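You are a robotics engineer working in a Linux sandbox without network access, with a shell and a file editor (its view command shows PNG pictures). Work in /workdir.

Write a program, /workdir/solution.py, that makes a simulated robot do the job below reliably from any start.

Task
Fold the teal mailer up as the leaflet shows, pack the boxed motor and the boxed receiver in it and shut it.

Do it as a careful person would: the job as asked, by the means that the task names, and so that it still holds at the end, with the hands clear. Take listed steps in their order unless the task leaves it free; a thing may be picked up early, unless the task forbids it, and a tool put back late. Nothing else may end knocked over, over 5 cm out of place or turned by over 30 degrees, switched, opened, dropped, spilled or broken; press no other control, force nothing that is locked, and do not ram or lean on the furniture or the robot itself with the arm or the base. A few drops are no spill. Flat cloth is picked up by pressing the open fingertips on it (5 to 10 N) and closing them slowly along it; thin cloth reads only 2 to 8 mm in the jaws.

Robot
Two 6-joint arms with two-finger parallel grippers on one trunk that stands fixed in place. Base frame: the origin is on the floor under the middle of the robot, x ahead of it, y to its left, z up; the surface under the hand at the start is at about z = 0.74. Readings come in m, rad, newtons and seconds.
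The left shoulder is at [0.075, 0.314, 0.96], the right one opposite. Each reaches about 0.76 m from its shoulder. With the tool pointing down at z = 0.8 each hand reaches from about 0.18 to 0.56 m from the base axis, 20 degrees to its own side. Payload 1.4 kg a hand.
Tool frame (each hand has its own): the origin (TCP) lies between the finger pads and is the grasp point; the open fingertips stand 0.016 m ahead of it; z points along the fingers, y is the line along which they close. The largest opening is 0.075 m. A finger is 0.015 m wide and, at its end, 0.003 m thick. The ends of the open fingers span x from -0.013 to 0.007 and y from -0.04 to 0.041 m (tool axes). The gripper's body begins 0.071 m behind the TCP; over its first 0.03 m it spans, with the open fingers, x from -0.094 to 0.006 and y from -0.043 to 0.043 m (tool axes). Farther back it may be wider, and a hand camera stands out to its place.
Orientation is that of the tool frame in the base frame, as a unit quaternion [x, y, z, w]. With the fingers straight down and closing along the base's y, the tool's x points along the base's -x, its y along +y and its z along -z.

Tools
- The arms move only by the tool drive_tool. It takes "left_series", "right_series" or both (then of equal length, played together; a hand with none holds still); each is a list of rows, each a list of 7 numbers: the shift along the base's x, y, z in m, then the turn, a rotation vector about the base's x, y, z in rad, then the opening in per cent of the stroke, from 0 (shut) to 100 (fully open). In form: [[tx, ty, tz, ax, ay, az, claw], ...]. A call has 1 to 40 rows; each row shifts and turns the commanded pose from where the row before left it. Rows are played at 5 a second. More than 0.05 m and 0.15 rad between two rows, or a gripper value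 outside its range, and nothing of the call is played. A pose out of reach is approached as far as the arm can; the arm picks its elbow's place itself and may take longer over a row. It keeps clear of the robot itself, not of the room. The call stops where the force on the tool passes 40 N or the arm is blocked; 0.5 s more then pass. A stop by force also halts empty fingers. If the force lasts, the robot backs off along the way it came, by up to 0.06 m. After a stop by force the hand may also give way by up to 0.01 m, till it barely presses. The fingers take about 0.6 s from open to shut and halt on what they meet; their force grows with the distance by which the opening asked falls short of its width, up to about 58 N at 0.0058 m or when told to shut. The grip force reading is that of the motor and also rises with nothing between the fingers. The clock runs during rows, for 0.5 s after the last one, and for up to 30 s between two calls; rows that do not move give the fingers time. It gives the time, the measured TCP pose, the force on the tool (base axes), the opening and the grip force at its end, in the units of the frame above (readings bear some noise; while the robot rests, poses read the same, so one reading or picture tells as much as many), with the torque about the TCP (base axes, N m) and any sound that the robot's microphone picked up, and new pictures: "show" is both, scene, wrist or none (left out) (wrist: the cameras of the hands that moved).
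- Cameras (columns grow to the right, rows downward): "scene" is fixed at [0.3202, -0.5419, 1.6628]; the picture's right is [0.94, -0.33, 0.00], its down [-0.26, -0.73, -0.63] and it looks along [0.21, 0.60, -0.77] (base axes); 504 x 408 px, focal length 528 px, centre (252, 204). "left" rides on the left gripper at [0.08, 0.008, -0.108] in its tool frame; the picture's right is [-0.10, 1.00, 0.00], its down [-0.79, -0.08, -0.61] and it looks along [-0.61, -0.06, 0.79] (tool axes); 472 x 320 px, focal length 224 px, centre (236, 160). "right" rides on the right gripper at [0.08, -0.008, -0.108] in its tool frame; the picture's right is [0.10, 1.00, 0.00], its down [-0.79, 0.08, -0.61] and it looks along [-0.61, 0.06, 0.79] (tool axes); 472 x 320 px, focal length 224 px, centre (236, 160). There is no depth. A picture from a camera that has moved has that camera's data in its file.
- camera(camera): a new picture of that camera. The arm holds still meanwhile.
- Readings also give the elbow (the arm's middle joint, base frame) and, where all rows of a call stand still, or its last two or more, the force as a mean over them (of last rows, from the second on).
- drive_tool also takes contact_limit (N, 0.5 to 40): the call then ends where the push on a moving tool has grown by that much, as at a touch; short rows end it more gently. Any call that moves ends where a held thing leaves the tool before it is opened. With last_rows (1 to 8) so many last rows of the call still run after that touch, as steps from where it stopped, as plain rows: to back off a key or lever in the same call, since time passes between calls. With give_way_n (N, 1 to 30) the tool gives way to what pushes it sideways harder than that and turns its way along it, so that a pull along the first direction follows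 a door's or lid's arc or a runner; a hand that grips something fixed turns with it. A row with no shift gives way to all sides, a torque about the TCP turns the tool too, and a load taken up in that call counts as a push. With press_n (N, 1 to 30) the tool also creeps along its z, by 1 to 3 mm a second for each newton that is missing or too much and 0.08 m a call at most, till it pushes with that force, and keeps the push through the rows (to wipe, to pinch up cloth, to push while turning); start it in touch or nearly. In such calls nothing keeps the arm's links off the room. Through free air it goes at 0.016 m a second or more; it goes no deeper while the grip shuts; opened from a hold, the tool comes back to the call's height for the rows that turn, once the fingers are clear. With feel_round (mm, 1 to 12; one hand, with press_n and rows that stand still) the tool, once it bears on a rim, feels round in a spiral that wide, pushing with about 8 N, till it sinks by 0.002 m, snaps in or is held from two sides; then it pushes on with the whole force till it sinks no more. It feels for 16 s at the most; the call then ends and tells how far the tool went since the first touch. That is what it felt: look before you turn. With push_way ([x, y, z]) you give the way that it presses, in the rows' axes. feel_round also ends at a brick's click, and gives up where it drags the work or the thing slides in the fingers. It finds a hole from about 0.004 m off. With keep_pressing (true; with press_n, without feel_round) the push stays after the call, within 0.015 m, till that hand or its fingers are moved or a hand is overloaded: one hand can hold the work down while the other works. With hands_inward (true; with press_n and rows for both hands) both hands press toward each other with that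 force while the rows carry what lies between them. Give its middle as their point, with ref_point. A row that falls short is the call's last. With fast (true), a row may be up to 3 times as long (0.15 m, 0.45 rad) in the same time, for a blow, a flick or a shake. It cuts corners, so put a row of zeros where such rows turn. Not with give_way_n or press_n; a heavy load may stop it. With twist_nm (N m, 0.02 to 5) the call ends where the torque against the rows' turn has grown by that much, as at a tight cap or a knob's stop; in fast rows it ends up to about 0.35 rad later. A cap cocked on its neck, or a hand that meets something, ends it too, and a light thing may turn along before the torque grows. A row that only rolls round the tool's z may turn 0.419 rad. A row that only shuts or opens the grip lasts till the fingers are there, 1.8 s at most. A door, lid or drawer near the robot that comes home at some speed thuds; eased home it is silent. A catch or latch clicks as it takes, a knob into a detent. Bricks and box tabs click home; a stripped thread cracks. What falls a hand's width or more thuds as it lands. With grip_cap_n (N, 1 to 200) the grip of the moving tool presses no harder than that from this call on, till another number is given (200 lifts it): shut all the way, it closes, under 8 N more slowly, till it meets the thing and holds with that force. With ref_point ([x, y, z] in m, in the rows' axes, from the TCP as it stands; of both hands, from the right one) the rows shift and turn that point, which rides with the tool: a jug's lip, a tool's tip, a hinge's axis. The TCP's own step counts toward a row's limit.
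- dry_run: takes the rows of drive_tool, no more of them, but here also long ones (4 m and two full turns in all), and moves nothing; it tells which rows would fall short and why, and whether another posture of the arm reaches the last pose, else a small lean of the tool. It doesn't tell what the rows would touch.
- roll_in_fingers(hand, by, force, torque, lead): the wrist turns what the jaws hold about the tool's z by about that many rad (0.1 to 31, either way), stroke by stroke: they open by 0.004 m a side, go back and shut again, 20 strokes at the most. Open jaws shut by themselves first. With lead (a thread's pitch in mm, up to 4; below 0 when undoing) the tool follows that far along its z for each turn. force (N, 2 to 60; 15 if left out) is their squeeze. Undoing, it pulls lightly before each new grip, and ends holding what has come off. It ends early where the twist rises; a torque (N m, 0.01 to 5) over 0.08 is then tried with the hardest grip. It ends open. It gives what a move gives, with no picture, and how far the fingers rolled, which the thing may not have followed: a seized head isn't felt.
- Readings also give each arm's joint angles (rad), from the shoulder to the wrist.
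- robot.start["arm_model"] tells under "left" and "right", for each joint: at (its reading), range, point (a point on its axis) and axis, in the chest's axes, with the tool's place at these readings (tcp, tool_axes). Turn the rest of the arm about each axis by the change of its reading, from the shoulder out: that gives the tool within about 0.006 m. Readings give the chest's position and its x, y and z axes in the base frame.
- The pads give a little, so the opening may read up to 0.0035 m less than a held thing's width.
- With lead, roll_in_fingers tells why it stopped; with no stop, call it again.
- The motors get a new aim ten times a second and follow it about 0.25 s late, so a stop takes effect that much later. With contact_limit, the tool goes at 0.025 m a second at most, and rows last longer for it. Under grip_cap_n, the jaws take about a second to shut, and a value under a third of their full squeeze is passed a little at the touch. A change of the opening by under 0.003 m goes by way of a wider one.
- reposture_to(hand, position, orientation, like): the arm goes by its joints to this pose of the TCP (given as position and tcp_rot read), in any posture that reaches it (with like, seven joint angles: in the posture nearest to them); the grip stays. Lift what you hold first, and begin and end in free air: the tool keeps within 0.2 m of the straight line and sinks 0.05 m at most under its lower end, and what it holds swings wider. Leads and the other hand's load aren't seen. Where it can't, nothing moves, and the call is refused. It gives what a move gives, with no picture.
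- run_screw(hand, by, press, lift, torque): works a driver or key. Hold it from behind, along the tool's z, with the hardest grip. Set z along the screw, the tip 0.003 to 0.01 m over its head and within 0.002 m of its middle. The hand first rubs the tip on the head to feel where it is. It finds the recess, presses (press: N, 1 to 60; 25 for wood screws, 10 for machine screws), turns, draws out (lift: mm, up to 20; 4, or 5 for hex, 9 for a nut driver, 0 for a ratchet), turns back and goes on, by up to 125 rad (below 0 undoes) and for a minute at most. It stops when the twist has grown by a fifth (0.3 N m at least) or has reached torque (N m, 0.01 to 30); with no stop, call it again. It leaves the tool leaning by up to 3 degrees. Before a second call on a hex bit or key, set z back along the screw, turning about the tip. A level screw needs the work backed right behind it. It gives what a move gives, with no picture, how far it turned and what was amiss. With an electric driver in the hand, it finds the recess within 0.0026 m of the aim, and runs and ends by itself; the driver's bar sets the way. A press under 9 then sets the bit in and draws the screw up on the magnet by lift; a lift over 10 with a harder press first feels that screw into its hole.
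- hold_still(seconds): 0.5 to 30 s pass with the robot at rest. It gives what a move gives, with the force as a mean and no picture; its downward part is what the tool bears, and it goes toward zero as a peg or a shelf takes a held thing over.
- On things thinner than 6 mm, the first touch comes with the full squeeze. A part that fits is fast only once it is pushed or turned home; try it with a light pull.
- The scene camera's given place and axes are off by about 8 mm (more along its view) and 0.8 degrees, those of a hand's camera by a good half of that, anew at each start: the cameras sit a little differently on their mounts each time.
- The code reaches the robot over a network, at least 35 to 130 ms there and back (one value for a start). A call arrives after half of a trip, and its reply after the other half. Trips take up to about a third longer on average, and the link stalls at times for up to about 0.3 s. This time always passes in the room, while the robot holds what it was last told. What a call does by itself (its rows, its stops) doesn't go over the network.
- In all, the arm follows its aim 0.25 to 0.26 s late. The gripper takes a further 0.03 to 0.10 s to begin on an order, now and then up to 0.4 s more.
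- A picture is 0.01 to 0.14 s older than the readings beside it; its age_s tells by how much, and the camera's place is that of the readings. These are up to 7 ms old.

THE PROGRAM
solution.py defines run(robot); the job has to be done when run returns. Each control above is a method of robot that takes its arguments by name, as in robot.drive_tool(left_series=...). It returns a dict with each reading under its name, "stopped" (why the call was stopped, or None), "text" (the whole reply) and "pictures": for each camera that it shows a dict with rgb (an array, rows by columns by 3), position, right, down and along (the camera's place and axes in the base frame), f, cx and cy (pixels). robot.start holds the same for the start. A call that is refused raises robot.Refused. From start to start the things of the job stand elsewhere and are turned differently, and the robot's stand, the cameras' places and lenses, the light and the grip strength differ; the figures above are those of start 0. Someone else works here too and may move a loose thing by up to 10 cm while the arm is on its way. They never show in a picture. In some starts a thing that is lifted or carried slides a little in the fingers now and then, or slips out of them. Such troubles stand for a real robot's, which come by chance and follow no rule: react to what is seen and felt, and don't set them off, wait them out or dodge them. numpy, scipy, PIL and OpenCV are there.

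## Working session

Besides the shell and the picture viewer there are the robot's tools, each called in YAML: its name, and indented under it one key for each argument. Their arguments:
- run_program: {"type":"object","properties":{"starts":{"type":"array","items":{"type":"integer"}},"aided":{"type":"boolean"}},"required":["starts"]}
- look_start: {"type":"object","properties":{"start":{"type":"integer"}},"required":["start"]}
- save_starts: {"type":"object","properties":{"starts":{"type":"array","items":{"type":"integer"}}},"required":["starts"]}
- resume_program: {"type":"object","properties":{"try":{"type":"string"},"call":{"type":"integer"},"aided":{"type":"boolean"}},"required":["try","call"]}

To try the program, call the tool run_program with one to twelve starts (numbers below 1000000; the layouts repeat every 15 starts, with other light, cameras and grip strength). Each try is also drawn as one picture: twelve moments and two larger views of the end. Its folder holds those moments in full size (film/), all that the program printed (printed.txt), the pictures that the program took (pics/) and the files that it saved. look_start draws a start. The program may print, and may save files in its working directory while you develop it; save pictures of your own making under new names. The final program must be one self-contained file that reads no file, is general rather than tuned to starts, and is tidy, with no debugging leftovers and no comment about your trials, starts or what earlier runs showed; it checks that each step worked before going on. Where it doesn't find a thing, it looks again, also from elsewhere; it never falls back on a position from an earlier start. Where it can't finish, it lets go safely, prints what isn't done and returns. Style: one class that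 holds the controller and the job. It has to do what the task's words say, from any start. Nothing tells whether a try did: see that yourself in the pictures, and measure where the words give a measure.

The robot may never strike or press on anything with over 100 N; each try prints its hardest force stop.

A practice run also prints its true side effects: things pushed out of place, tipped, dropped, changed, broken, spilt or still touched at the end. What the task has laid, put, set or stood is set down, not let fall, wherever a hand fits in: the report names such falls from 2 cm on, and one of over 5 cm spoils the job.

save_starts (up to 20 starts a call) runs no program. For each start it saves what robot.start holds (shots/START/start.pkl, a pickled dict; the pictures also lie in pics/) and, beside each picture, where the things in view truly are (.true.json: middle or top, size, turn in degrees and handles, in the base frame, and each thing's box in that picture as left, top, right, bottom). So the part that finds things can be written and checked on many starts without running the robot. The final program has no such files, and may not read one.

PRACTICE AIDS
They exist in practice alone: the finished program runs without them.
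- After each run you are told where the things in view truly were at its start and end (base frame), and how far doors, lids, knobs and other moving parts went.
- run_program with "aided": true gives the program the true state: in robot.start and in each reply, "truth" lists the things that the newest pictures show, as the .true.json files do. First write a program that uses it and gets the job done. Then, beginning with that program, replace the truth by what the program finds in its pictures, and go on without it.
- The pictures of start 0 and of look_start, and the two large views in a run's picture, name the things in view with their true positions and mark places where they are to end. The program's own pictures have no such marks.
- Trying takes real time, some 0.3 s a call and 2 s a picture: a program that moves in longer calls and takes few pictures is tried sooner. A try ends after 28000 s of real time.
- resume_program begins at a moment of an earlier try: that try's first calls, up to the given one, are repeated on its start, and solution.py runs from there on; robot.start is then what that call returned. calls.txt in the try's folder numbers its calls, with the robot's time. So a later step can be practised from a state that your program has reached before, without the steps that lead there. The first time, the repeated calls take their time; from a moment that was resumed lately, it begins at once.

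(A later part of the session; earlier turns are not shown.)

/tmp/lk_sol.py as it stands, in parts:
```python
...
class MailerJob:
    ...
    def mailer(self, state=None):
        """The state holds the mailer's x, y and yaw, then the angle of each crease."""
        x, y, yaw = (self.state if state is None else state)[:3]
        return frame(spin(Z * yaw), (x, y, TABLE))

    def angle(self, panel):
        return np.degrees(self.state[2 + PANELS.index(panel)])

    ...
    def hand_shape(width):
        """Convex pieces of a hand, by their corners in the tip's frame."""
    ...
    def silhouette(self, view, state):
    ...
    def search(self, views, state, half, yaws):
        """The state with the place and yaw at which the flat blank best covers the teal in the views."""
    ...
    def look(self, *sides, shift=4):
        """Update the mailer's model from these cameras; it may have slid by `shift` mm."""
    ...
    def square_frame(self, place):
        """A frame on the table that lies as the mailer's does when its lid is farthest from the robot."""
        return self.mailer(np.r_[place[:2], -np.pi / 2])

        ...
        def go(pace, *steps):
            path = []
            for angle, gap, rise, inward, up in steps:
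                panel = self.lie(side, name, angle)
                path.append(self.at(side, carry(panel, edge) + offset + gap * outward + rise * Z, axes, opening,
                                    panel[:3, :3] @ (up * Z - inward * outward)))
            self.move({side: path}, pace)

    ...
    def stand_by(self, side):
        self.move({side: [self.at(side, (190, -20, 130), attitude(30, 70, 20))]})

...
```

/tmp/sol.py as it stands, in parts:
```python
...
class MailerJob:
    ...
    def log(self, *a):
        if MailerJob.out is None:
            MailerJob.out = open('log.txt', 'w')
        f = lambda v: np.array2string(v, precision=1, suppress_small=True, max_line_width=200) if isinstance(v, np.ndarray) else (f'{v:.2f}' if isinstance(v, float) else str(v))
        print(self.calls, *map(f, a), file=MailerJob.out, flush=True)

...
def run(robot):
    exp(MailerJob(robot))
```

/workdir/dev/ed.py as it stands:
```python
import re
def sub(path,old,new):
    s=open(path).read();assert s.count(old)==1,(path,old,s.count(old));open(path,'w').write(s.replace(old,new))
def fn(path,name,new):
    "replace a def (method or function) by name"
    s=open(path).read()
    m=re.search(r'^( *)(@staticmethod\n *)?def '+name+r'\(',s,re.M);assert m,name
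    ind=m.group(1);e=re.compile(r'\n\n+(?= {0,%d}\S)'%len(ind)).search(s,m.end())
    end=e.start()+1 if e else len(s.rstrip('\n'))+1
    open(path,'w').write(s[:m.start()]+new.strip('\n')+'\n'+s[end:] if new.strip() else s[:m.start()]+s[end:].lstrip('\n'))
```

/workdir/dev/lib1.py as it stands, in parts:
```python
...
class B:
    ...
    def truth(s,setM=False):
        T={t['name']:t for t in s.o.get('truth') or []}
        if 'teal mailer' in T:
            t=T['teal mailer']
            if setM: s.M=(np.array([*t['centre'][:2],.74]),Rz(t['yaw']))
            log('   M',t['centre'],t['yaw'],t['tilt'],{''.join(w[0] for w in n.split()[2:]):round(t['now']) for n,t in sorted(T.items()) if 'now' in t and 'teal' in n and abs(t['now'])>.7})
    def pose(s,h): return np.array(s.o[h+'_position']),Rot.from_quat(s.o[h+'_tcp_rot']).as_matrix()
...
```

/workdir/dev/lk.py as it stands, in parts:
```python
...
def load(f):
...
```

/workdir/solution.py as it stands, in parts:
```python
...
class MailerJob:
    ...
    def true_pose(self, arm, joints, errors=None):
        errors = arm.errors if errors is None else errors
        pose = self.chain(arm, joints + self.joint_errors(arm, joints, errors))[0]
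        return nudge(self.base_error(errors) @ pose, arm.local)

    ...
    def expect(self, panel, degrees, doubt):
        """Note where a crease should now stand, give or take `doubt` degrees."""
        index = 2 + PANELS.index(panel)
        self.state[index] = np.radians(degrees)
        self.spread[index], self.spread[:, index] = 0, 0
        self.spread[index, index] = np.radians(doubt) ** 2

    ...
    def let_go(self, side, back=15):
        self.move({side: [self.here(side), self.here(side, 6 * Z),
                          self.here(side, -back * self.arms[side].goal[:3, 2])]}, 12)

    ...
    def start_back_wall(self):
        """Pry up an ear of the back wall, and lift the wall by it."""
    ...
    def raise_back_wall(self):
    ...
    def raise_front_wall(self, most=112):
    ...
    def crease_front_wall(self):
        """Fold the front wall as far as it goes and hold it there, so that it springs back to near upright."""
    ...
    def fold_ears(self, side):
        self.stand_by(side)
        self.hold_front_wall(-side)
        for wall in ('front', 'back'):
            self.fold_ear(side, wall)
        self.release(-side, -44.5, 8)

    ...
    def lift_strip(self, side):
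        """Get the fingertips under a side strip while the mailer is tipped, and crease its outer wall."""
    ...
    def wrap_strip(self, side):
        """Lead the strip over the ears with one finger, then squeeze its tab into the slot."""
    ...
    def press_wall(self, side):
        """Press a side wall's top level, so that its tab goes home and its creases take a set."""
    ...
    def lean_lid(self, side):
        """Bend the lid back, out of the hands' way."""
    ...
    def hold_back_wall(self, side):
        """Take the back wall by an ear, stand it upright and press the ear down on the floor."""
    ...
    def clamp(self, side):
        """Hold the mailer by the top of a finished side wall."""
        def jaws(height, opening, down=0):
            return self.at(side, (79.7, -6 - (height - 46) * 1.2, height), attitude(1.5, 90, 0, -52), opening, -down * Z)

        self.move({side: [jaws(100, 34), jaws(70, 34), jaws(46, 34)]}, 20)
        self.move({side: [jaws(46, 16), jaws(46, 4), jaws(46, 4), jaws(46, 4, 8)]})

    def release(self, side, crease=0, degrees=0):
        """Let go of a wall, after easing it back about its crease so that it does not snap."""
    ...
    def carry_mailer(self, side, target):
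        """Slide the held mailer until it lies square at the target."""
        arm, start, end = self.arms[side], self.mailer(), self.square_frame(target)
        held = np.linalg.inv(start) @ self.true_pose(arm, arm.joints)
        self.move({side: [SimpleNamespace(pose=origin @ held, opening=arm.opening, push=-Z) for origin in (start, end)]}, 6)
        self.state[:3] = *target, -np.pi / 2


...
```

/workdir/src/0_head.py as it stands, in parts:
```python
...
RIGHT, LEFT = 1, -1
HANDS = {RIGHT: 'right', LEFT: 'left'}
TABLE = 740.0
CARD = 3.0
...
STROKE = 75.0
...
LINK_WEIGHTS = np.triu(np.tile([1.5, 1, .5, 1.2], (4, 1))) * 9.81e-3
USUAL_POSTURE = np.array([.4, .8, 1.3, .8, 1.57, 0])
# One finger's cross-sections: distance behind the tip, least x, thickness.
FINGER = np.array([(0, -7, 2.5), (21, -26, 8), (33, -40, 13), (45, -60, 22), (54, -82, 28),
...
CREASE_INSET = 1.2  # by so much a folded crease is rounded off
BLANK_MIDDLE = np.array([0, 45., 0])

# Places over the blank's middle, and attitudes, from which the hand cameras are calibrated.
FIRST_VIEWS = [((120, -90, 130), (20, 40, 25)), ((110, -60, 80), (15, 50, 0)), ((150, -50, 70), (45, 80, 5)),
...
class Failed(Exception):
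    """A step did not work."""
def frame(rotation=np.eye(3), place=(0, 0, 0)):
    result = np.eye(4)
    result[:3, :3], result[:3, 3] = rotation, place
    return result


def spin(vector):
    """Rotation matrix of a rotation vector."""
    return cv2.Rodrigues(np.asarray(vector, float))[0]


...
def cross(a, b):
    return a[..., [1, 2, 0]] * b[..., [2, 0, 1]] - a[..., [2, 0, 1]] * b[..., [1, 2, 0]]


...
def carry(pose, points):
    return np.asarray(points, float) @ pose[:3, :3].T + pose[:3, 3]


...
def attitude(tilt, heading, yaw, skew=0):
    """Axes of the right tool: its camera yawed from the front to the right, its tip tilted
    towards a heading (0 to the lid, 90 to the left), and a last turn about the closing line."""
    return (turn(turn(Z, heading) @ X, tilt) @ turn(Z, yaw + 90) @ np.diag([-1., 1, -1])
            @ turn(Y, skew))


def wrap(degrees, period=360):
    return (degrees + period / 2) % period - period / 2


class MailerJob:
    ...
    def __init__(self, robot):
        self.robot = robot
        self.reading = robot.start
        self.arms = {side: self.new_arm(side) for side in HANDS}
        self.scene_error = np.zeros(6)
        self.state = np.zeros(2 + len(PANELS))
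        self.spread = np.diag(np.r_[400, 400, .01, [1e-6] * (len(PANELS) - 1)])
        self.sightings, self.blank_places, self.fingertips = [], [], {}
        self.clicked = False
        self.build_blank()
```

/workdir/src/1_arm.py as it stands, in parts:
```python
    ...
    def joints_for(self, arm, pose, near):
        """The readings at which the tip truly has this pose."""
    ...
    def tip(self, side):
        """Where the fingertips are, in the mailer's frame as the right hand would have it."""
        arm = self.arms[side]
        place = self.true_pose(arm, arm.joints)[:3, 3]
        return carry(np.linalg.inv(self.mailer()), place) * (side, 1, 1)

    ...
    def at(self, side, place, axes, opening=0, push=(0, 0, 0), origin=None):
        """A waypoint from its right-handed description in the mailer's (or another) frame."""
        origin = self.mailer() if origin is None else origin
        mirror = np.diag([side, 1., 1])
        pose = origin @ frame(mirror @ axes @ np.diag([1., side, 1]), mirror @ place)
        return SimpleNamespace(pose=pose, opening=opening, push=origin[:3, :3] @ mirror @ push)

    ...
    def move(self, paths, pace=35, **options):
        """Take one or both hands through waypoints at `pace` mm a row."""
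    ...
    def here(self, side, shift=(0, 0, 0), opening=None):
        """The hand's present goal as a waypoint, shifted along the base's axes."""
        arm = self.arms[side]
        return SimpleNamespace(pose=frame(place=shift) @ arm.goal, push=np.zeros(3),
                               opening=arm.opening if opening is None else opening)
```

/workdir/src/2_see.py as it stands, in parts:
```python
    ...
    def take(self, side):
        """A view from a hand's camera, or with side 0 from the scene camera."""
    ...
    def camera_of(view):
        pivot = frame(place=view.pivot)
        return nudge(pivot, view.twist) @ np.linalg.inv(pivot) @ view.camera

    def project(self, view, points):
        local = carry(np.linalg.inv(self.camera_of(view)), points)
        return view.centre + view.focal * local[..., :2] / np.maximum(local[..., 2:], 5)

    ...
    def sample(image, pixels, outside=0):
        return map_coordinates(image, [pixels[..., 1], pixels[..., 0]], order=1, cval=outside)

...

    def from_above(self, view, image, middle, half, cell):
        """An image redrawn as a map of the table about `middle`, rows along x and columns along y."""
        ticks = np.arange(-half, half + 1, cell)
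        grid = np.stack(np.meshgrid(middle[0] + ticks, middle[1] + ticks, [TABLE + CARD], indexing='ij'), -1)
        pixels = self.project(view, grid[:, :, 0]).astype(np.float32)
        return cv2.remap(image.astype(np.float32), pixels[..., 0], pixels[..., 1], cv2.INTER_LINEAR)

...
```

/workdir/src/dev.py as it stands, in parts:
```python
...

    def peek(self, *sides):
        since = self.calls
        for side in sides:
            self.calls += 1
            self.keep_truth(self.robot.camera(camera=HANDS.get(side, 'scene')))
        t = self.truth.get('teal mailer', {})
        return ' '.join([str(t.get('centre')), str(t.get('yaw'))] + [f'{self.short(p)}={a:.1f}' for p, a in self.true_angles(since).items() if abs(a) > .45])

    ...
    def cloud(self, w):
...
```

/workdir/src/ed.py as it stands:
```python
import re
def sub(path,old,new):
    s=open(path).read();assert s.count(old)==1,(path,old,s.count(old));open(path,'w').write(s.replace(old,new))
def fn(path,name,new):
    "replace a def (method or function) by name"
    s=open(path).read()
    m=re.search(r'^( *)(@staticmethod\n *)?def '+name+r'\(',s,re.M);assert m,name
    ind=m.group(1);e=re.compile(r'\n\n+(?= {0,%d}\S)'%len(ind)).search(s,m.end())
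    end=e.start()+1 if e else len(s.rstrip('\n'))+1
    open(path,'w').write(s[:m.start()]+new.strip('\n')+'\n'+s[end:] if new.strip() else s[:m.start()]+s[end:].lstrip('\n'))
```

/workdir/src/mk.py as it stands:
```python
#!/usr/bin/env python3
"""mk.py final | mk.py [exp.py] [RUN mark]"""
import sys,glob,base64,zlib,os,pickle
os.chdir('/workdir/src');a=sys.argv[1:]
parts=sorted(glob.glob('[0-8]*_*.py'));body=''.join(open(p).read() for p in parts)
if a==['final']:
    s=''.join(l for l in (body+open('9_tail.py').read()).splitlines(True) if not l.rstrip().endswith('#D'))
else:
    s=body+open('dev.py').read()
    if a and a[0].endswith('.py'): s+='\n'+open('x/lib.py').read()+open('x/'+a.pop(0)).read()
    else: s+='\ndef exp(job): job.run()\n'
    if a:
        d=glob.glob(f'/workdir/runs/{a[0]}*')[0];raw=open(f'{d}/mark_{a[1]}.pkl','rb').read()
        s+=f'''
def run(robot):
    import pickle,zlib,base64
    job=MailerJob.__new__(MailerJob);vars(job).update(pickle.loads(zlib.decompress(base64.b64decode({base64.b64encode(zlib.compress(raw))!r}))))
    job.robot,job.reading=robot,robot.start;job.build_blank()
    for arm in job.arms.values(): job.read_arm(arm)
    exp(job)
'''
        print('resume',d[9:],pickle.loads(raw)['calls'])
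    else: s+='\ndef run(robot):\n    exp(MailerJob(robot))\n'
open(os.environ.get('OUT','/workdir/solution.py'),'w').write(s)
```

View /workdir/pics/a.png

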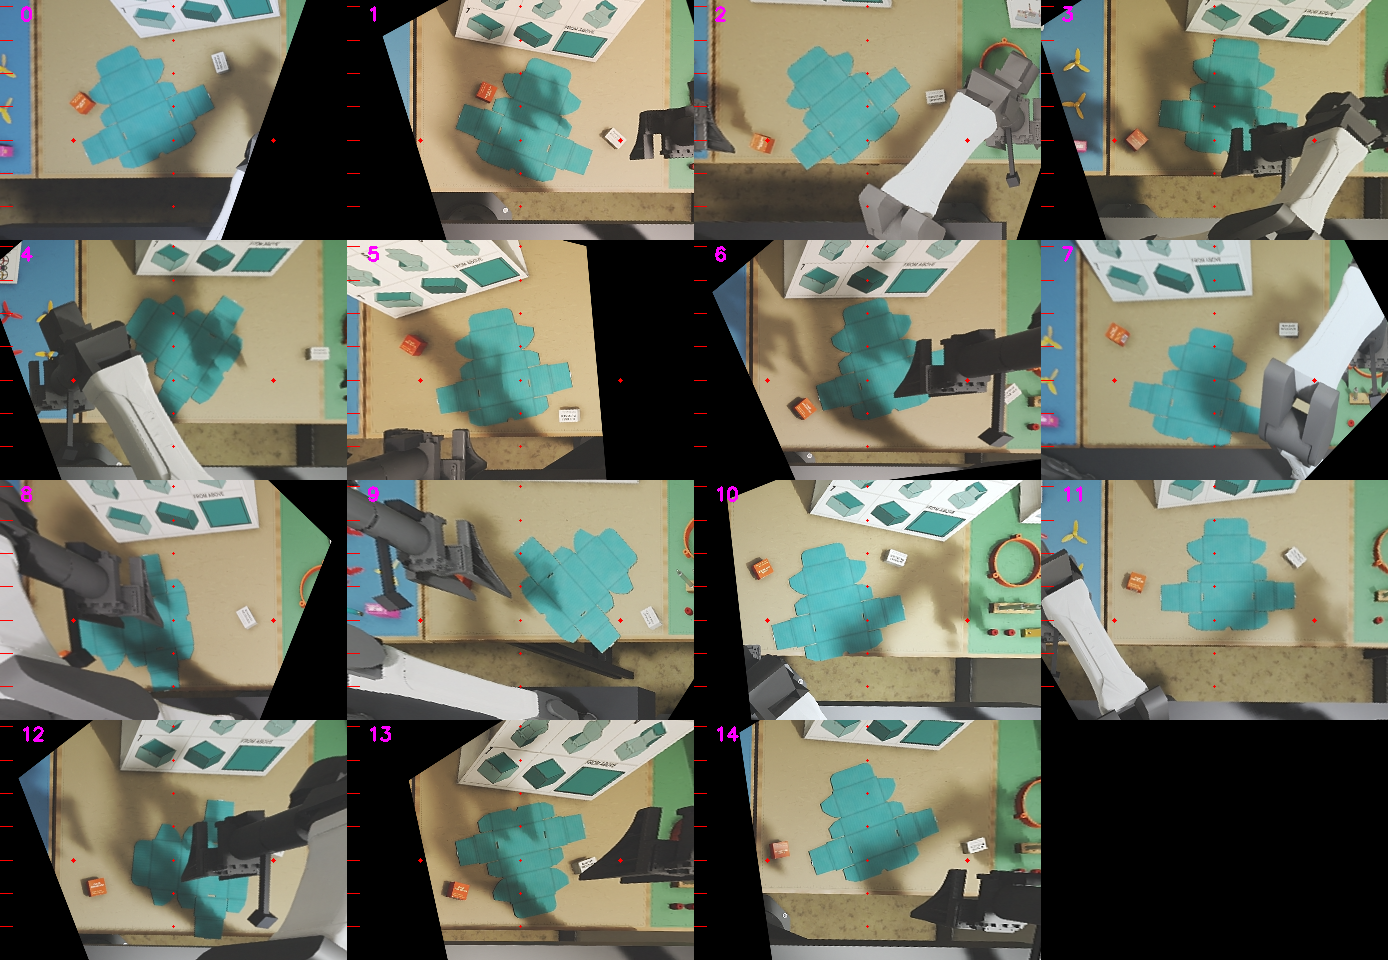

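```bash
cd /workdir/src; cat > 4_boxes.py <<'E'

    # ---- Finding the boxes ----

    @staticmethod
    def box_colour(view, name):
        """An image that rises by about 1 from the surroundings to the box."""
        red, green, blue = np.moveaxis(view.rgb, 2, 0)
        if name == 'motor':
            return (np.clip(((red - green) / (red + green + 20) - .1) / .12, 0, 1)
                    * np.clip((green - blue) / (green + blue + 20) / .05 + .5, 0, 1))
        return np.log(np.minimum(red, blue) + 20) / .25

    def box_scores(self, view, name, colour, places):
        """How well a box at each x, y and yaw matches a view: 1 if its outline and its top show clearly."""
        half = np.array(BOXES[name]) / 2
        normals = np.repeat([X, Y, -X, -Y], 7, 0)
        rim = (normals + cross(Z, normals) * np.tile(np.linspace(-.85, .85, 7), 4)[:, None]) * half
        top = np.array([(x, y, 0) for x in np.linspace(-.6, .6, 7) for y in np.linspace(-.5, .5, 5)]) * half
        axes = Rotation.from_rotvec(places[:, 2:] * Z).as_matrix().transpose(0, 2, 1)
        middles = np.c_[places[:, :2], np.full(len(places), TABLE + 2 * half[2])][:, None]
        rim, normals, top = rim @ axes + middles, normals @ axes, top @ axes + middles
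        sight = rim - self.camera_of(view)[:3, 3]
        if name == 'motor':
            rim[..., 2] -= 2 * half[2] * (np.sum(sight * normals, 2) < 0)
        step = normals * (1.2 + 1.2 * np.linalg.norm(sight, axis=2, keepdims=True) / view.focal)
        inner, outer, top = (self.sample(colour, self.project(view, points), np.nan) for points in (rim - step, rim + step, top))
        sides = np.nan_to_num(np.clip(inner - outer, -1, 1)).reshape(-1, 4, 7).mean(2)
        if name == 'receiver':
            top = 2 * (np.median(np.nan_to_num(inner), 1)[:, None] - top)
        top = np.clip(1.6 * np.nan_to_num(np.clip(top, -1, 1)).mean(1), 0, 1)
        return .5 * sides.mean(1) + .25 * np.sort(sides, 1)[:, :2].mean(1) + .25 * top

    def spot_box(self, view, name, middle, half):
        """The likeliest places of a box within `half` mm of a point, best first, with their scores."""
        colour, cell = self.box_colour(view, name), 4
        plan = np.uint8(self.from_above(view, 10 * colour, middle, half + 40, cell, BOXES[name][2]))
        seen = self.from_above(view, 1 - view.hidden, middle, half + 40, cell, BOXES[name][2])
        odd = cv2.blur(np.clip(np.abs(np.float32(plan) - cv2.medianBlur(plan, 25)), 0, 15) * seen, (9, 9))[10:-10, 10:-10]
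        peaks = np.argwhere((odd == cv2.dilate(odd, np.ones((9, 9)))) & (odd > 3))
        colour[view.hidden > 0] = np.nan
        found = []
        for peak in sorted(peaks, key=lambda peak: -odd[tuple(peak)])[:20]:
            place = np.r_[middle[:2] + peak * cell - half, 0]
            for step, turns in ((4, np.arange(0, 180, 15)), (1.5, range(-8, 9, 4)), (.5, range(-3, 4))):
                trials = place + np.stack(np.meshgrid(*[step * np.arange(-3, 4)] * 2, np.radians(turns)), -1).reshape(-1, 3)
                scores = self.box_scores(view, name, colour, trials)
                place = trials[scores > scores.max() - .01].mean(0) if step < 1 else trials[np.argmax(scores)]
                if scores.max() < .2:
                    break
            found.append((scores.max(), place))
        return sorted(found, key=lambda pair: -pair[0])
E
python3 - <<'E'
from ed import *
sub('0_head.py',"BLANK_MIDDLE = np.array([0, 45., 0])\n","BLANK_MIDDLE = np.array([0, 45., 0])\nBOXES = {'motor': (46, 46, 20), 'receiver': (54, 36, 16)}\n")
sub('2_see.py',"def from_above(self, view, image, middle, half, cell):","def from_above(self, view, image, middle, half, cell, height=CARD):")
sub('2_see.py',"[TABLE + CARD], indexing='ij')","[TABLE + height], indexing='ij')")
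E
cat > ../dev/bx.py <<'E'
import sys,os,pickle,json,time,runpy,numpy as np,subprocess
subprocess.run('OUT=/tmp/sol.py /workdir/src/mk.py',shell=True)
G=runpy.run_path('/tmp/sol.py');MJ=G['MailerJob'];os.chdir('/tmp')
for s in map(int,sys.argv[1:]):
    st=pickle.load(open(f'/workdir/shots/{s}/start.pkl','rb'))
    class Rb:
        start=st
        def camera(s,camera): return dict(pictures=st['pictures'])
    j=MJ(Rb())
    for side,c in ((0,'scene'),(1,'right'),(-1,'left')):
        v=j.take(side);d=json.load(open(f'/workdir/shots/{s}/pics/000_{c}.true.json'));T={t['name']:t for t in (d if isinstance(d,list) else d['things'])}
        line=f'{s:2d}{c[0]}'
        for n in G['BOXES']:
            t0=time.time();f=j.spot_box(v,n,np.array([450,0]),500);t=T.get('boxed '+n,{});b=t.get('box')
            def hit(p):
                u=j.project(v,np.r_[p[:2],750]);return b and b[0]<u[0]<b[2] and b[1]<u[1]<b[3]
            good=[x for x in f if hit(x[1])];bad=[x for x in f if not hit(x[1])]
            line+=f" | {n[0]} {'%.2f y%3.0f'%(good[0][0],G['wrap'](np.degrees(good[0][1][2])-t['yaw'],90 if n=='motor' else 180)) if good else ('MISS     ' if b else '-        ')} bad {'%.2f(%3.0f,%4.0f)'%(bad[0][0],*bad[0][1][:2]) if bad else '              '}"
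        print(line,'%.1fs'%(time.time()-t0))
E
python3 ../dev/bx.py $(seq 0 14)
```

```text
 0s | m 0.96 y  2 bad                | r MISS      bad 0.47(792,-133) 0.6s
 0r | m -         bad 0.42(626,-481) | r -         bad 0.49(444,-462) 0.7s
 0l | m 0.31 y 14 bad                | r -         bad 0.45(300, 430) 0.6s
 1s | m 0.97 y -0 bad                | r 0.30 y-85 bad 0.52(541,  88) 0.6s
 1r | m 0.40 y-17 bad 0.29(430,-496) | r 0.94 y -3 bad 0.48(640,-191) 0.7s
 1l | m 0.33 y 12 bad                | r -         bad 0.66(331, 430) 0.7s
 2s | m 0.56 y 10 bad 0.22(678,-407) | r MISS      bad 0.56(823, 104) 0.8s
 2r | m -         bad 0.36(568,-469) | r 0.73 y -0 bad 0.49(890, 124) 0.7s
 2l | m 0.91 y  0 bad 0.43(650,-360) | r 0.96 y  1 bad 0.52(387, 331) 0.7s
 3s | m 0.82 y -3 bad                | r -         bad 0.59(751,-358) 0.6s
 3r | m -         bad 0.33(492,-445) | r 0.96 y -2 bad 0.57(444,-464) 0.8s
 3l | m 0.87 y -0 bad                | r 0.31 y 88 bad 0.56(379, 412) 0.7s
 4s | m -         bad 0.34(503,-502) | r 0.94 y  0 bad 0.59(699, 497) 0.7s
 4r | m -         bad                | r 0.86 y -3 bad 0.49(682, 201) 0.8s
 4l | m 0.81 y -4 bad                | r -         bad 0.57(708,-157) 0.6s
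 5s | m 0.94 y  0 bad                | r 0.97 y  1 bad 0.57(721,   8) 0.8s
 5r | m 0.90 y  3 bad 0.44(519,-479) | r 0.48 y-86 bad 0.43(546, 387) 0.8s
 5l | m -         bad                | r -         bad 0.53(239, 448) 0.7s
 6s | m 0.87 y  2 bad                | r MISS      bad 0.31(142,   4) 0.7s
 6r | m -         bad 0.41(520,-504) | r 0.99 y  4 bad 0.54(611,-120) 0.8s
 6l | m 0.90 y -4 bad                | r -         bad 0.45(642, -10) 0.8s
 7s | m 0.86 y  1 bad                | r 0.45 y  0 bad 0.56(276, 509) 0.8s
 7r | m -         bad 0.39(521,-487) | r -         bad 0.52(345,-492) 0.7s
 7l | m MISS      bad                | r -         bad 0.60(266, 495) 0.7s
 8s | m MISS      bad 0.27(529,-413) | r 0.96 y -0 bad 0.51(670, 153) 0.7s
 8r | m -         bad 0.45(518,-473) | r 0.98 y -1 bad 0.49(344,-427) 0.8s
 8l | m 0.84 y  1 bad                | r MISS      bad 0.55(383, 506) 0.7s
 9s | m MISS      bad 0.31(644,-514) | r MISS      bad 0.52(898,-178) 0.8s
 9r | m 0.65 y 20 bad 0.33(547,-505) | r 0.92 y -1 bad 0.58(699, 418) 0.7s
 9l | m 0.29 y  3 bad                | r -         bad 0.54(422, 422) 0.6s
10s | m 1.00 y -1 bad 0.38(541,-473) | r 1.00 y  2 bad 0.60(691,-254) 0.8s
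10r | m -         bad 0.32(523,-427) | r MISS      bad 0.43(777, 117) 0.7s
10l | m -         bad                | r 0.48 y -5 bad 0.51(665, -75) 0.6s
11s | m 0.89 y -1 bad 0.30(562,-476) | r 0.94 y  1 bad 0.60(788,-112) 0.4s
11r | m -         bad 0.27(545,-481) | r -         bad 0.40(478,-472) 0.6s
11l | m -         bad                | r -         bad 0.60(434, 436) 0.8s
12s | m 0.99 y -2 bad                | r MISS      bad 0.56(726,-294) 0.8s
12r | m -         bad 0.45(535,-502) | r 0.58 y  1 bad 0.49(660,-204) 0.8s
12l | m 0.90 y -5 bad                | r MISS      bad 0.54(344, 256) 0.7s
13s | m 0.84 y -5 bad                | r MISS      bad 0.56(642,-237) 0.8s
13r | m -         bad 0.37(522,-514) | r 1.00 y  1 bad 0.52(607,-197) 0.8s
13l | m 0.74 y  5 bad                | r 1.00 y  5 bad 0.42(406,-106) 0.7s
14s | m 0.61 y -2 bad 0.41(622,-512) | r 1.00 y -2 bad 0.60(792,-243) 0.8s
14r | m -         bad 0.36(597,-510) | r 0.93 y  1 bad 0.55(865,  -7) 0.7s
14l | m 0.98 y -1 bad 0.44(614,-511) | r 0.96 y  2 bad 0.47(286, 307) 0.6s
```

```bash
cd /workdir/src; python3 - <<'E'
from ed import *
sub('4_boxes.py',"def box_scores(self, view, name, colour, places):","def box_scores(self, view, name, colour, places, slack):")
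sub('4_boxes.py',"normals * (1.2 + 1.2 * np","normals * (slack + 1.2 * np")
sub('4_boxes.py',"self.box_scores(view, name, colour, trials)","self.box_scores(view, name, colour, trials, .8 + step / 2)")
sub('4_boxes.py',"""        odd = cv2.blur(np.clip(np.abs(np.float32(plan) - cv2.medianBlur(plan, 25)), 0, 15) * seen, (9, 9))[10:-10, 10:-10]
        peaks = np.argwhere((odd == cv2.dilate(odd, np.ones((9, 9)))) & (odd > 3))
""","""        odd = np.float32(plan) - cv2.medianBlur(plan, 25)
        odd = cv2.GaussianBlur(np.minimum(np.maximum(odd, -odd / 3), 15) * seen, (0, 0), 3.5)[10:-10, 10:-10]
        peaks = np.argwhere((odd == cv2.dilate(odd, np.ones((9, 9)))) & (odd > 2))
""")
sub('4_boxes.py',"[:20]","[:40]")
sub('4_boxes.py',"((4, np.arange(0, 180, 15)), (1.5, range(-8, 9, 4)), (.5, range(-3, 4)))","((5, range(0, 180, 15)), (1.5, range(-9, 10, 3)), (.5, range(-3, 4)))")
E
python3 ../dev/bx.py $(seq 0 14) | grep -E "MISS|[mr] 0\.[0-7]|bad 0\.[6-9]"
```

```text
 0l | m 0.28 y  5 bad                | r -         bad 0.44(536,  89) 0.7s
 1r | m 0.69 y -2 bad 0.30(550,-513) | r 0.94 y -3 bad 0.61(512,  78) 0.9s
 1l | m 0.32 y-11 bad                | r -         bad 0.64(331, 430) 1.0s
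 2s | m 0.74 y -0 bad 0.22(674,-412) | r MISS      bad 0.56(823, 106) 1.5s
 2r | m -         bad 0.35(568,-469) | r 0.72 y  0 bad 0.45(850,  97) 0.9s
 3s | m 0.82 y -3 bad 0.24(599,-503) | r -         bad 0.60(751,-358) 1.6s
 4s | m -         bad 0.34(503,-502) | r 0.93 y  1 bad 0.62(883, 276) 1.5s
 6s | m 0.86 y  1 bad                | r MISS      bad 0.56(712, 350) 1.4s
 7s | m 0.85 y  1 bad 0.16(251,-418) | r 0.42 y  0 bad 0.65(510, 496) 1.6s
 7l | m MISS      bad                | r -         bad 0.59(267, 495) 0.7s
 8s | m MISS      bad 0.26(520,-401) | r 0.95 y -0 bad 0.50(-59,  69) 1.4s
 8l | m 0.83 y  0 bad                | r MISS      bad 0.55(383, 506) 0.8s
 9s | m MISS      bad 0.31(643,-514) | r 0.84 y -0 bad 0.60(324,-253) 1.5s
 9l | m 0.29 y  3 bad                | r -         bad 0.54(422, 421) 0.9s
10r | m -         bad 0.31(498,-449) | r MISS      bad 0.53(443,-460) 1.0s
10l | m -         bad                | r 0.48 y 76 bad 0.57(376, 520) 1.2s
11s | m 0.89 y -0 bad 0.34(548,-476) | r 0.96 y  0 bad 0.64(880, 318) 1.5s
12s | m 0.98 y -1 bad                | r MISS      bad 0.55(683, 132) 1.4s
12r | m -         bad 0.44(535,-502) | r 0.58 y  0 bad 0.53(820, 396) 0.8s
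13s | m 0.88 y  0 bad 0.24(253,-485) | r 0.39 y  2 bad 0.51(610, -92) 1.2s
13l | m 0.73 y  5 bad                | r 1.00 y  4 bad 0.46(364, 317) 1.0s
14s | m 0.61 y -2 bad 0.42(623,-518) | r 1.00 y -3 bad 0.56(321,  49) 1.5s
```

```bash
cd /workdir/src; cat >> 4_boxes.py <<'E'

    def note_box(self, name, views, middle, half, least):
        """Keep the best place at which the views show a box, if it shows clearly enough."""
        found = [pair for view in views for pair in self.spot_box(view, name, middle, half)]
        score, place = max(found, key=lambda pair: pair[0], default=(0, None))
        self.log_box(name, views, score, place)  #D
        if score > least:
            self.boxes[name] = place
        return score > least

    def survey(self, number):
        """Views of the whole mat from one of the lookouts."""
        place, angles = LOOKOUTS[number % len(LOOKOUTS)]
        origin = self.square_frame((0, 0))
        self.move({side: [self.at(side, place, attitude(*angles), STROKE, origin=origin)] for side in HANDS})
        return [self.take(side) for side in (0, RIGHT, LEFT)]

    def find_box(self, name, views=None):
        """Look for a box all over the mat."""
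        for number in range(2 * len(LOOKOUTS)):
            views = views or self.survey(number)
            if self.note_box(name, views, (470, 0), 520, .75 if number < len(LOOKOUTS) else .55):
                return
            views = None
        raise Failed(f'the {name} is nowhere to be seen')

    # ---- Handling the boxes ----

    def box_grip(self, grip, place, rise=0, opening=0, down=0):
        """A waypoint with the fingertips about a box, or above it."""
        origin = self.mailer(np.r_[place[:2], place[2] + grip.quarter * np.pi / 2])
        return self.at(grip.side, (4 * np.sin(np.radians(grip.skew)), 0, GRIP_HEIGHT + rise), attitude(0, 0, 90, grip.skew),
                       opening, -down * Z, origin)

    def strain(self, grip, place):
        """How awkward a grip is for its arm; infinite if it is out of reach or touches the mailer."""
        arm = self.arms[grip.side]
        try:
            joints = np.array([self.joints_for(arm, self.box_grip(grip, place, rise).pose, USUAL_POSTURE) for rise in (0, 70)])
        except Failed:
            return np.inf
        hand = carry(self.box_grip(grip, place).pose, np.vstack(self.hand_shape(STROKE)))
        local = carry(np.linalg.inv(self.mailer()), hand)
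        crowded = self.angle('back') > 30 and (np.abs(local[:, :2] - (0, 25)) < (92, 88)).all(1).any()
        if crowded or (joints < EASY_JOINTS[0]).any() or (joints > EASY_JOINTS[1]).any():
            return np.inf
        return np.sum((2 * (joints[0] - EASY_JOINTS.mean(0)) / np.ptp(EASY_JOINTS, axis=0)) ** 2)

    def box_grips(self, name, place, for_packing=False):
        """The ways to take hold of a box, easiest first."""
        side = RIGHT if place[1] < 0 else LEFT
        quarters = (0, 2) if for_packing and name == 'receiver' else range(4)
        grips = [SimpleNamespace(side=side, quarter=quarter, skew=skew) for quarter in quarters
                 for skew in ((-10, -20, -30) if for_packing else (0, -10, -20, -30, -40))]
        for grip in grips:
            grip.width = BOXES[name][1 - grip.quarter % 2]
            grip.cost = self.strain(grip, place) + abs(grip.skew + 10) / 40 + grip.width / 20
        return sorted((grip for grip in grips if grip.cost < np.inf), key=lambda grip: grip.cost)

    def approach_box(self, name):
        """Bring the nearer hand over a box, searching for the box anew if it is gone."""
        for _ in range(4):
            place = self.boxes[name]
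            grips = self.box_grips(name, place)
            if not grips:
                raise Failed(f'the {name} is out of reach')
            self.move({grips[0].side: [self.box_grip(grips[0], place, 110, STROKE)]})
            if self.note_box(name, [self.take(grips[0].side)], place, 120, .65):
                return
            self.find_box(name)
        raise Failed(f'the {name} is not where it was seen')

    def pick_box(self, name, grip):
        """Lift a box off the table. Tells whether the hand holds it."""
        side, seen = grip.side, self.boxes[name]
        self.move({side: [self.box_grip(grip, seen, rise, STROKE) for rise in (110, 50)]})
        if not self.note_box(name, [self.take(side)], seen, 40, .6):
            return False
        place = self.boxes[name]
        place[2] = seen[2] + wrap(place[2] - seen[2], np.pi / 2 if name == 'motor' else np.pi)
        if np.linalg.norm((place - seen) * (1, 1, 60)) > 22:
            return False
        self.move({side: [self.box_grip(grip, place, rise, STROKE) for rise in (25, 0)]}, 8)
        if self.tip(side)[2] < GRIP_HEIGHT + 6:
            self.move({side: [self.box_grip(grip, place)] * 7}, grip_cap_n=BOX_SQUEEZE)
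        if self.holds(grip):
            self.move({side: [self.box_grip(grip, place, 30)]}, 8)
        if not self.holds(grip):
            self.withdraw(side)
            return False
        return True

    def holds(self, grip):
        return abs(self.arms[grip.side].width - grip.width + 1) < 5

    def withdraw(self, side, opening=STROKE):
        """Open the fingers and lift them straight up."""
        self.move({side: [self.here(side, opening=opening)] * 4}, grip_cap_n=200)
        self.move({side: [self.here(side, 25 * Z)]}, 8)
        self.move({side: [self.here(side, 80 * Z)]})

    def set_box(self, grip, place, level=0):
        """Lower a held box until it rests, and let go. Tells whether it was held until then."""
        for rise, down, pace in ((12, 0, 10), (0, 3, 3)):
            if self.holds(grip):
                self.move({grip.side: [self.box_grip(grip, place, level + rise), self.box_grip(grip, place, level + rise, down=down)]}, pace)
        held = self.holds(grip)
        self.withdraw(grip.side, grip.width + 7 if held else 0)
        return held

    def parking(self, name):
        """A grip on a box, and a place out of the way from which it can be packed."""
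        place = self.boxes[name]
        grips = self.box_grips(name, place)
        outward = 1 if place[1] > 0 else -1
        spots = np.array([(x, outward * y) for x in range(330, 600, 10) for y in range(170, 380, 10)], float)
        other = self.boxes[next(each for each in BOXES if each != name)]
        spots = spots[(self.elbow_room(spots) > 48) & (self.room(spots) > 45) & (np.linalg.norm(spots - other[:2], axis=1) > 110)]
        for spot in sorted(spots, key=lambda spot: np.linalg.norm(spot - (self.target[0] + 125, outward * 250)))[:30]:
            for grip in grips:
                for yaw in sorted(range(0, 360, 15), key=lambda yaw: abs(wrap(yaw + 20 * outward, 180))):
                    goal = np.r_[spot, np.radians(yaw)]
                    if (abs(wrap(goal[2] - place[2], 2 * np.pi)) < 2 and self.strain(grip, goal) < np.inf
                            and self.box_grips(name, goal, for_packing=True)):
                        return grip, goal
        raise Failed(f'there is no place to put the {name} aside')

    def park_box(self, name):
        grip, goal = self.parking(name)
        self.log('park', name, vars(grip), self.boxes[name], goal)  #D
        if self.pick_box(name, grip):
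            self.move({grip.side: [self.box_grip(grip, goal, 30)]}, 20)
            if self.set_box(grip, goal):
                self.boxes[name] = goal

    def clear_mat(self):
        """Put aside the boxes that lie in the way of the blank or of the hands."""
        for name in BOXES:
            for _ in range(6):
                if self.elbow_room(self.boxes[name][None, :2])[0] > 42:
                    break
                self.approach_box(name)
                if self.elbow_room(self.boxes[name][None, :2])[0] <= 42:
                    self.park_box(name)
                    self.approach_box(name)
            else:
                raise Failed(f'the {name} could not be put aside')

    def pack_box(self, name, slot):
        """Set a box down in the mailer's right or left half."""
        for _ in range(7):
            self.approach_box(name)
            grips = self.box_grips(name, self.boxes[name], for_packing=True)
            if not grips:
                self.park_box(name)
                continue
            grip, side = grips[0], grips[0].side
            self.log('pack', name, vars(grip))  #D
            if not self.pick_box(name, grip):
                continue
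            grip.quarter = 0

            def inside(x):
                return np.r_[carry(self.mailer(), (x, 1, 0))[:2], self.state[2]]

            self.move({side: [self.box_grip(grip, inside(side * 190), 85)]}, 20)
            if self.holds(grip):
                self.look(-side)
                self.move({side: [self.box_grip(grip, inside(slot * 34), 85)]}, 20)
            self.set_box(grip, inside(slot * 34), CARD)
            self.move({side: [self.at(side, (side * slot * 34 - 25, 0, 115), attitude(0, 0, 90), STROKE)]})
            packed = self.note_box(name, [self.take(side)], inside(slot * 34), 40, .55)
            self.stand_by(side)
            if packed:
                return
            self.find_box(name)
        raise Failed(f'the {name} is not in the mailer')
E
cat > 4_lay.py <<'E'

    # ---- Laying things out ----

    def find_blank(self):
        views = self.survey(0)
        self.state[:3] = 450, 0, 0
        self.state = self.search(views, self.state, 280, range(0, 360, 6))
        self.log('found', self.state[:2], np.degrees(self.state[2]))  #D

    def map_mat(self, views):
        """Find how far the bare mat goes, and choose where on it the mailer is to be folded."""
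        votes = 0
        for view in views:
            near, farther = (cv2.dilate(self.silhouette(view, self.state), np.ones((size, size))) for size in (13, 35))
            red, _, blue = np.moveaxis(view.rgb, 2, 0)
            warmth, seen = (red - blue) / (red + blue + 10), (near == 0) & (view.hidden == 0)
            if (seen & (farther > 0)).sum() > 200:
                usual = np.median(warmth[seen & (farther > 0)])
                votes = votes + usual * self.from_above(view, np.where(warmth < .45 * usual, 1, -1) * seen, (500, 0), 500, 5, 0)
        foreign = np.uint8((votes > 0) & (np.arange(201) > 86)[:, None])
        foreign = cv2.morphologyEx(cv2.morphologyEx(foreign, cv2.MORPH_CLOSE, np.ones((3, 3))), cv2.MORPH_OPEN, np.ones((13, 13)))
        self.room_map = 5 * cv2.distanceTransform(1 - foreign, cv2.DIST_L2, 5)
        outline = np.c_[self.edge_points, np.zeros(len(self.edge_points))]
        self.target = next(((x, 0) for x in range(405, 350, -5) if self.room(carry(self.square_frame((x, 0)), outline)).min() > 12), (350, 0))
        self.log('target', self.target, 'room', self.room(np.array([[450, 0], [530, 230], [530, -230]])))  #D
        cv2.imwrite('room.png', np.uint8(np.dstack([foreign * 255, np.clip(votes * 300 + 128, 0, 255), np.clip(self.room_map, 0, 255)]))[::-1, ::-1])  #D

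    def room(self, points):
        """How far points on the mat are from its far and side ends and from the leaflet."""
        return self.sample(self.room_map, (points[:, 1::-1] + (500, 0)) / 5)

    def next_stroke(self, state):
        """The frame about the blank's middle, and where the next stroke is to take it: x, y and yaw."""
        now = np.r_[carry(self.mailer(state), BLANK_MIDDLE)[:2], state[2]]
        final = carry(self.square_frame(self.target), BLANK_MIDDLE)[:2]
        swing = wrap(-np.pi / 2 - state[2], 2 * np.pi)
        if abs(swing) > .45:
            places = final - np.outer(np.arange(0, 61, 5), (1, 0))
            final = places[np.argmax(np.minimum(self.room(places), 228))]
            cramped = self.room(now[None])[0] < 215 and np.linalg.norm(now[:2] - final) > 25
            swing = 0 if cramped else np.clip(swing, -1.05, 1.05)
        return now, np.r_[final, now[2] + swing]

    def state_about(self, middle):
        return np.r_[carry(self.mailer(middle), -BLANK_MIDDLE)[:2], middle[2], self.state[3:]]

    def elbow_room(self, points):
        """How far points on the mat are from where the blank and the hands are going to pass."""
        local = carry(np.linalg.inv(self.square_frame(self.target)), np.c_[points, np.full(len(points), TABLE)])
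        gaps = [np.linalg.norm(np.maximum(np.abs(local[:, :2] - (0, y)) - half, 0), axis=1) for y, half in HAND_ZONES]
        outline, state = np.c_[self.edge_points, np.zeros(len(self.edge_points))][::3], self.state
        for _ in range(6):
            for middle in np.linspace(*self.next_stroke(state), 8):
                state = self.state_about(middle)
                gaps.append(np.linalg.norm(points[:, None] - carry(self.mailer(state), outline)[:, :2], axis=2).min(1))
        return np.min(gaps, axis=0)

    def drag_blank(self):
        """Slide the flat blank under both hands' fingertips until it lies square at the target."""
        def stroke(side, share, height, push=(0, 0, 0)):
            place = spin(side * Z * (end[2] - start[2]) * (share - .5)) @ (62, 0, height)
            return self.at(side, place, attitude(28, 65, 5), push=push, origin=self.square_frame(start + (end - start) * share))

        def pressed(side, share, drag):
            point = stroke(side, share, CARD, (0, 0, -4))
            way = stroke(side, share + .01, CARD).pose[:3, 3] - point.pose[:3, 3]
            point.push = point.push + drag * way / (np.linalg.norm(way) + .01)
            return point

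        for _ in range(10):
            start, end = self.next_stroke(self.state)
            if abs(end[2] - start[2]) < .05 and np.linalg.norm(end[:2] - start[:2]) < 9:
                return
            self.move({side: [stroke(side, 0, 45), stroke(side, 0, 12)] for side in HANDS})
            self.move({side: [stroke(side, 0, CARD), pressed(side, 0, 0)] for side in HANDS}, 4)
            self.move({side: [pressed(side, share, 2.5) for share in np.linspace(0, 1, 9)] for side in HANDS}, 8)
            self.move({side: [stroke(side, 1, CARD), stroke(side, 1, 15)] for side in HANDS}, 6)
            origin = self.square_frame(end)
            self.move({side: [self.at(side, (100, -70, 90), attitude(15, 40, 20), origin=origin)] for side in HANDS})
            self.state = self.state_about(end)
            self.look(RIGHT, LEFT, shift=15)
        raise Failed('the blank does not follow the fingertips')
E
python3 - <<'E'
from ed import *
sub('0_head.py',"BOXES = {'motor': (46, 46, 20), 'receiver': (54, 36, 16)}\n","""BOXES = {'motor': (46, 46, 20), 'receiver': (54, 36, 16)}
GRIP_HEIGHT = 7.0
BOX_SQUEEZE = 25
# Where the hands pass low over the table: middle along y, and half sizes, in the mailer's frame.
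HAND_ZONES = [(0, (240, 75)), (40, (170, 170))]
# Places (from the base, in the mailer's axes) and attitudes from which the whole mat is seen.
LOOKOUTS = [((200, 300, 200), (10, 30, 30)), ((330, 370, 220), (0, 0, 70)), ((230, 430, 200), (15, 0, 0))]
""")
sub('0_head.py',"USUAL_POSTURE = np.array([.4, .8, 1.3, .8, 1.57, 0])\n","USUAL_POSTURE = np.array([.4, .8, 1.3, .8, 1.57, 0])\n")
sub('0_head.py',"        self.clicked = False\n","        self.clicked = False\n        self.boxes, self.target, self.room_map = {}, (400, 0), None\n")
E
python3 - <<'E'
import pickle,numpy as np
st=pickle.load(open('/workdir/shots/3/start.pkl','rb'))
for s in ('right','left'):
    m=st['arm_model'][s];print(m['range']);print(m['axis']);print(m['at'])
E
```

```text
[[-2.58309, 3.01942], [-1.53589, 2.05949], [0.0, 0.0], [0.03491, 3.05433], [-1.53589, 1.53589], [0.03491, 3.10669], [-2.05949, 2.05949]]
[[0.0, 0.0, 1.0], [-0.2767, 0.961, 0.0], [0.0, 0.0, 0.0], [-0.2767, 0.961, 0.0], [-0.2767, 0.961, 0.0], [-0.9609, -0.2767, -0.0067], [0.0043, 0.0092, -0.9999]]
[0.2803, 0.22916, 0.0, 1.67953, 1.22609, 1.56312, 0.27821]
[[-2.58309, 3.01942], [-1.53589, 2.05949], [0.0, 0.0], [0.03491, 3.05433], [-1.53589, 1.53589], [0.03491, 3.10669], [-2.05949, 2.05949]]
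[[0.0, 0.0, -1.0], [0.667, 0.745, 0.0], [0.0, 0.0, 0.0], [0.667, 0.745, 0.0], [0.667, 0.745, 0.0], [0.745, -0.667, 0.0089], [-0.0112, 0.0008, 0.9999]]
[0.73025, 0.21066, 0.0, 1.58703, 1.335, 1.57778, 0.72658]
```

```bash
cd /workdir/src; python3 - <<'E'
from ed import *
sub('0_head.py',"USUAL_POSTURE = np.array([.4, .8, 1.3, .8, 1.57, 0])\n","USUAL_POSTURE = np.array([.4, .8, 1.3, .8, 1.57, 0])\nEASY_JOINTS = np.array([[-1.2, -1.2, .3, -1.35, .4, -1.85], [2, 1.9, 2.6, 1.4, 2.7, 1.85]])\n")
sub('dev.py',"    def peek(self, *sides):","""    def log_box(self, name, views, score, place):
        t = self.truth.get('boxed ' + name)
        if place is None:
            return self.log('BOX', name, 'none')
        self.log('BOX', name, [v.side for v in views], '%.2f' % score, place[:2], '%.0f' % np.degrees(place[2]), *([
            'err', place[:2] - np.array(t['centre'][:2]) * 1e3, '%.0f' % wrap(np.degrees(place[2]) - t['yaw'], 90 if name == 'motor' else 180),
            'z', t['foot_top_z'], 'OLD' * (t['call'] < self.calls - 2)] if t else []))

    def peek(self, *sides):""")
E
cat > x/b.py <<'E'
def exp(j):
    import os
    X0=float(os.environ.get('X0',405));j.state[:3]=X0,0,-np.pi/2;R,L=RIGHT,LEFT
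    for s in HANDS: j.stand_by(s)
    low=[]
    ot=type(j).trace
    def tr(self,paths):
        ot(self,paths)
        for s in paths:
            a=self.arms[s]
            for x in a.rows:
                P=carry(np.linalg.inv(self.mailer())@self.true_pose(a,x[0]),self.cloud(x[2]));low.append(P[P[:,2]<30])
    type(j).trace=tr
    j.start_back_wall();j.raise_back_wall();j.raise_front_wall();j.crease_front_wall();j.fold_ears(R);j.fold_ears(L)
    j.lift_strip(R);j.let_go(L,110);j.lift_strip(L);j.let_go(R,110);j.stand_by(R);j.hold_back_wall(L);j.lean_lid(R);j.stand_by(R);j.wrap_strip(R);j.press_wall(R);j.stand_by(R);j.release(L,44.5,-10);j.expect('back',79,5);j.stand_by(L)
    j.clamp(R);j.wrap_strip(L);j.press_wall(L);j.stand_by(L);j.carry_mailer(R,(405,0));j.release(R);j.stand_by(R)
    P=np.vstack(low)
    for y in range(-140,260,20):
        Q=P[(P[:,1]>=y)&(P[:,1]<y+20)]
        if len(Q): print(y,int(Q[:,0].min()),int(Q[:,0].max()),end=' | ')
    print()
    for x in (300,450,600): print(x,j.joints_for(j.arms[1],j.at(1,(200,x,10),attitude(0,0,0,-20),origin=j.square_frame((0,0))).pose,USUAL_POSTURE).round(2))
E
for x in 405 365; do OUT=/workdir/solution.py ./mk.py b.py; X0=$x python3 ../dev/sim.py | grep -E "BODY|J[0-9]|\||ok|^[0-9]+ \[ ?-?[0-9]|GAP|Err|Fail" | cut -c1-330; done
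```

```text
12 ['start_back_wall:1249', 'hold:1172'] lBODY 153 J3 1.83
13 ['start_back_wall:1249', 'hold:1173'] lBODY 170 J3 1.77
24 ['raise_back_wall:1279', 'let_go:1176'] lBODY 155 J3 1.81
25 ['exp:1829', 'raise_back_wall:1280'] lBODY 168 J3 1.87
28 ['exp:1829', 'raise_front_wall:1292'] rBODY 146 J3 2.42
29 ['exp:1829', 'raise_front_wall:1294'] rBODY 152 J3 2.40
31 ['exp:1829', 'raise_front_wall:1297'] rBODY 185 J3 2.32
33 ['exp:1829', 'raise_front_wall:1301'] rBODY 167 J3 2.40
37 ['exp:1829', 'crease_front_wall:1314'] rBODY 174 J3 2.61
136 ['exp:1831', 'clamp:1489'] rBODY 161 J3 2.53
-100 22 73 | -80 -144 201 | -60 -307 307 | -40 -309 310 | -20 -311 288 | 0 -293 272 | 20 -240 240 | 40 -234 175 | 60 -239 205 | 80 -243 221 | 100 -251 196 | 120 -257 203 | 140 -261 197 | 160 -232 205 | 180 53 204 | 200 54 148 | 220 77 77 | 
300 [0.43 0.22 2.57 0.02 1.71 0.4 ]
450 [0.26 0.61 1.94 0.25 1.66 0.25]
600 [0.19 1.14 0.93 0.73 1.64 0.18]
ok t=447
2 ['run:1840', 'exp:1819', 'stand_by:1358'] lBODY 189 J3 2.15
12 ['start_back_wall:1249', 'hold:1172'] lBODY 131 J3 2.01
13 ['start_back_wall:1249', 'hold:1173'] lBODY 151 J3 1.85
24 ['raise_back_wall:1279', 'let_go:1176'] lBODY 133 J3 1.87
25 ['exp:1829', 'raise_back_wall:1280'] lBODY 147 J3 1.99
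28 ['exp:1829', 'raise_front_wall:1292'] rBODY 108 J3 2.46
29 ['exp:1829', 'raise_front_wall:1294'] rBODY 114 J3 2.46
31 ['exp:1829', 'raise_front_wall:1297'] rBODY 154 J3 2.39
32 ['exp:1829', 'raise_front_wall:1299'] rBODY 175 J3 2.33
33 ['exp:1829', 'raise_front_wall:1301'] rBODY 128 J3 2.47
37 ['exp:1829', 'crease_front_wall:1314'] rJ3 0.06 rBODY 135 J3 2.69
38 ['exp:1829', 'crease_front_wall:1315'] rBODY 169 J3 2.62
40 ['exp:1829', 'crease_front_wall:1317'] rBODY 169 J3 2.63
107 ['exp:1830', 'hold_back_wall:1481'] lBODY 181 J3 2.48
118 ['exp:1830', 'wrap_strip:1429'] GAP 11@4/9
128 ['exp:1830', 'press_wall:1448'] rBODY 181 J3 2.22
130 ['exp:1830', 'press_wall:1451'] rBODY 185 J3 2.21
132 ['exp:1830', 'release:1496'] lBODY 185 J3 2.44
136 ['exp:1831', 'clamp:1489'] rBODY 124 J3 2.62
137 ['exp:1831', 'clamp:1490'] r:Ro0@1/6s14 r:Rt1@1/6s33 r:Rfe2@1/6s21 r:Ri-1@1/6s21 rBODY 171 J3 2.53
153 ['exp:1831', 'press_wall:1448'] lBODY 186 J3 2.22
155 ['exp:1831', 'press_wall:1451'] lBODY 190 J3 2.21
157 ['exp:1831', 'carry_mailer:1506'] rBODY 175 J3 2.52
-100 22 73 | -80 -144 201 | -60 -307 307 | -40 -309 310 | -20 -311 288 | 0 -293 272 | 20 -240 240 | 40 -234 175 | 60 -239 205 | 80 -243 221 | 100 -251 196 | 120 -257 203 | 140 -261 197 | 160 -232 205 | 180 53 204 | 200 54 148 | 220 77 77 | 
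300 [0.43 0.22 2.57 0.02 1.71 0.4 ]
450 [0.26 0.61 1.94 0.25 1.66 0.25]
600 [0.19 1.14 0.93 0.73 1.64 0.18]
ok t=448
```

```bash
cd /workdir/src; python3 - <<'E'
from ed import *
sub('x/b.py',"""    for y in range(-140,260,20):
        Q=P[(P[:,1]>=y)&(P[:,1]<y+20)]
        if len(Q): print(y,int(Q[:,0].min()),int(Q[:,0].max()),end=' | ')
""","""    print('|    ',*['%4d'%x for x in range(-320,320,20) if abs(x+10)>120])
    for y in range(220,-120,-20):
        Q=P[(P[:,1]>=y)&(P[:,1]<y+20)]
        print('|%4d'%y,*['%4d'%Q[m,2].min() if m.any() else '    ' for x in range(-320,320,20) if abs(x+10)>120 for m in [(Q[:,0]>=x)&(Q[:,0]<x+20)]])
""")
sub('x/b.py',"P[:,2]<30","P[:,2]<36")
E
./mk.py b.py; python3 ../dev/sim.py | grep -E "^\|"
```

```text
|     -320 -300 -280 -260 -240 -220 -200 -180 -160 -140  120  140  160  180  200  220  240  260  280  300
| 220                                                     33   35                                        
| 200                                                     29   28                                        
| 180                                                     24   21   27   27   28                         
| 160                  35   25   22   21                  26   16   16   17   29                         
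| 140             26   18   14   17   15   26             28   13   14   16   30                         
| 120             30   22   19   18   16   15   26        13   13   14   20   26   33   34               
| 100                  21   17   15   17   15   14   13   11   11   14   19   30   33   35               
|  80                  27   19   15   18   15   10    7    9   10   16   20   28   29   33               
|  60                  30   19   16   15   17   11    7    0   12   16   19   29   33                    
|  40                       22   18   16   20   23   23   12   22   28   30   30   34                    
|  20   34   32   32   29   29   32   26   33   34   35   35   31   31   27   29   29   29   32   35     
|   0   30   28   28   25   16   14   18   35   34   32   32   34   35   18   14   16   25   28   30   32
| -20   25   23   22   22   11    9    7   34   34   29   29   34   34    7    9   11   22   24   28   31
| -40   22   20   19   18   14   11   11   34   34   25   25   34   34   11   11   14   18   20   21   23
| -60   20   18   17   29                  34   27   24   23   27   34   35   24        29   17   18   20
| -80                                           27   23   23   27        28   21                         
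|-100                                                35   30                                             
```

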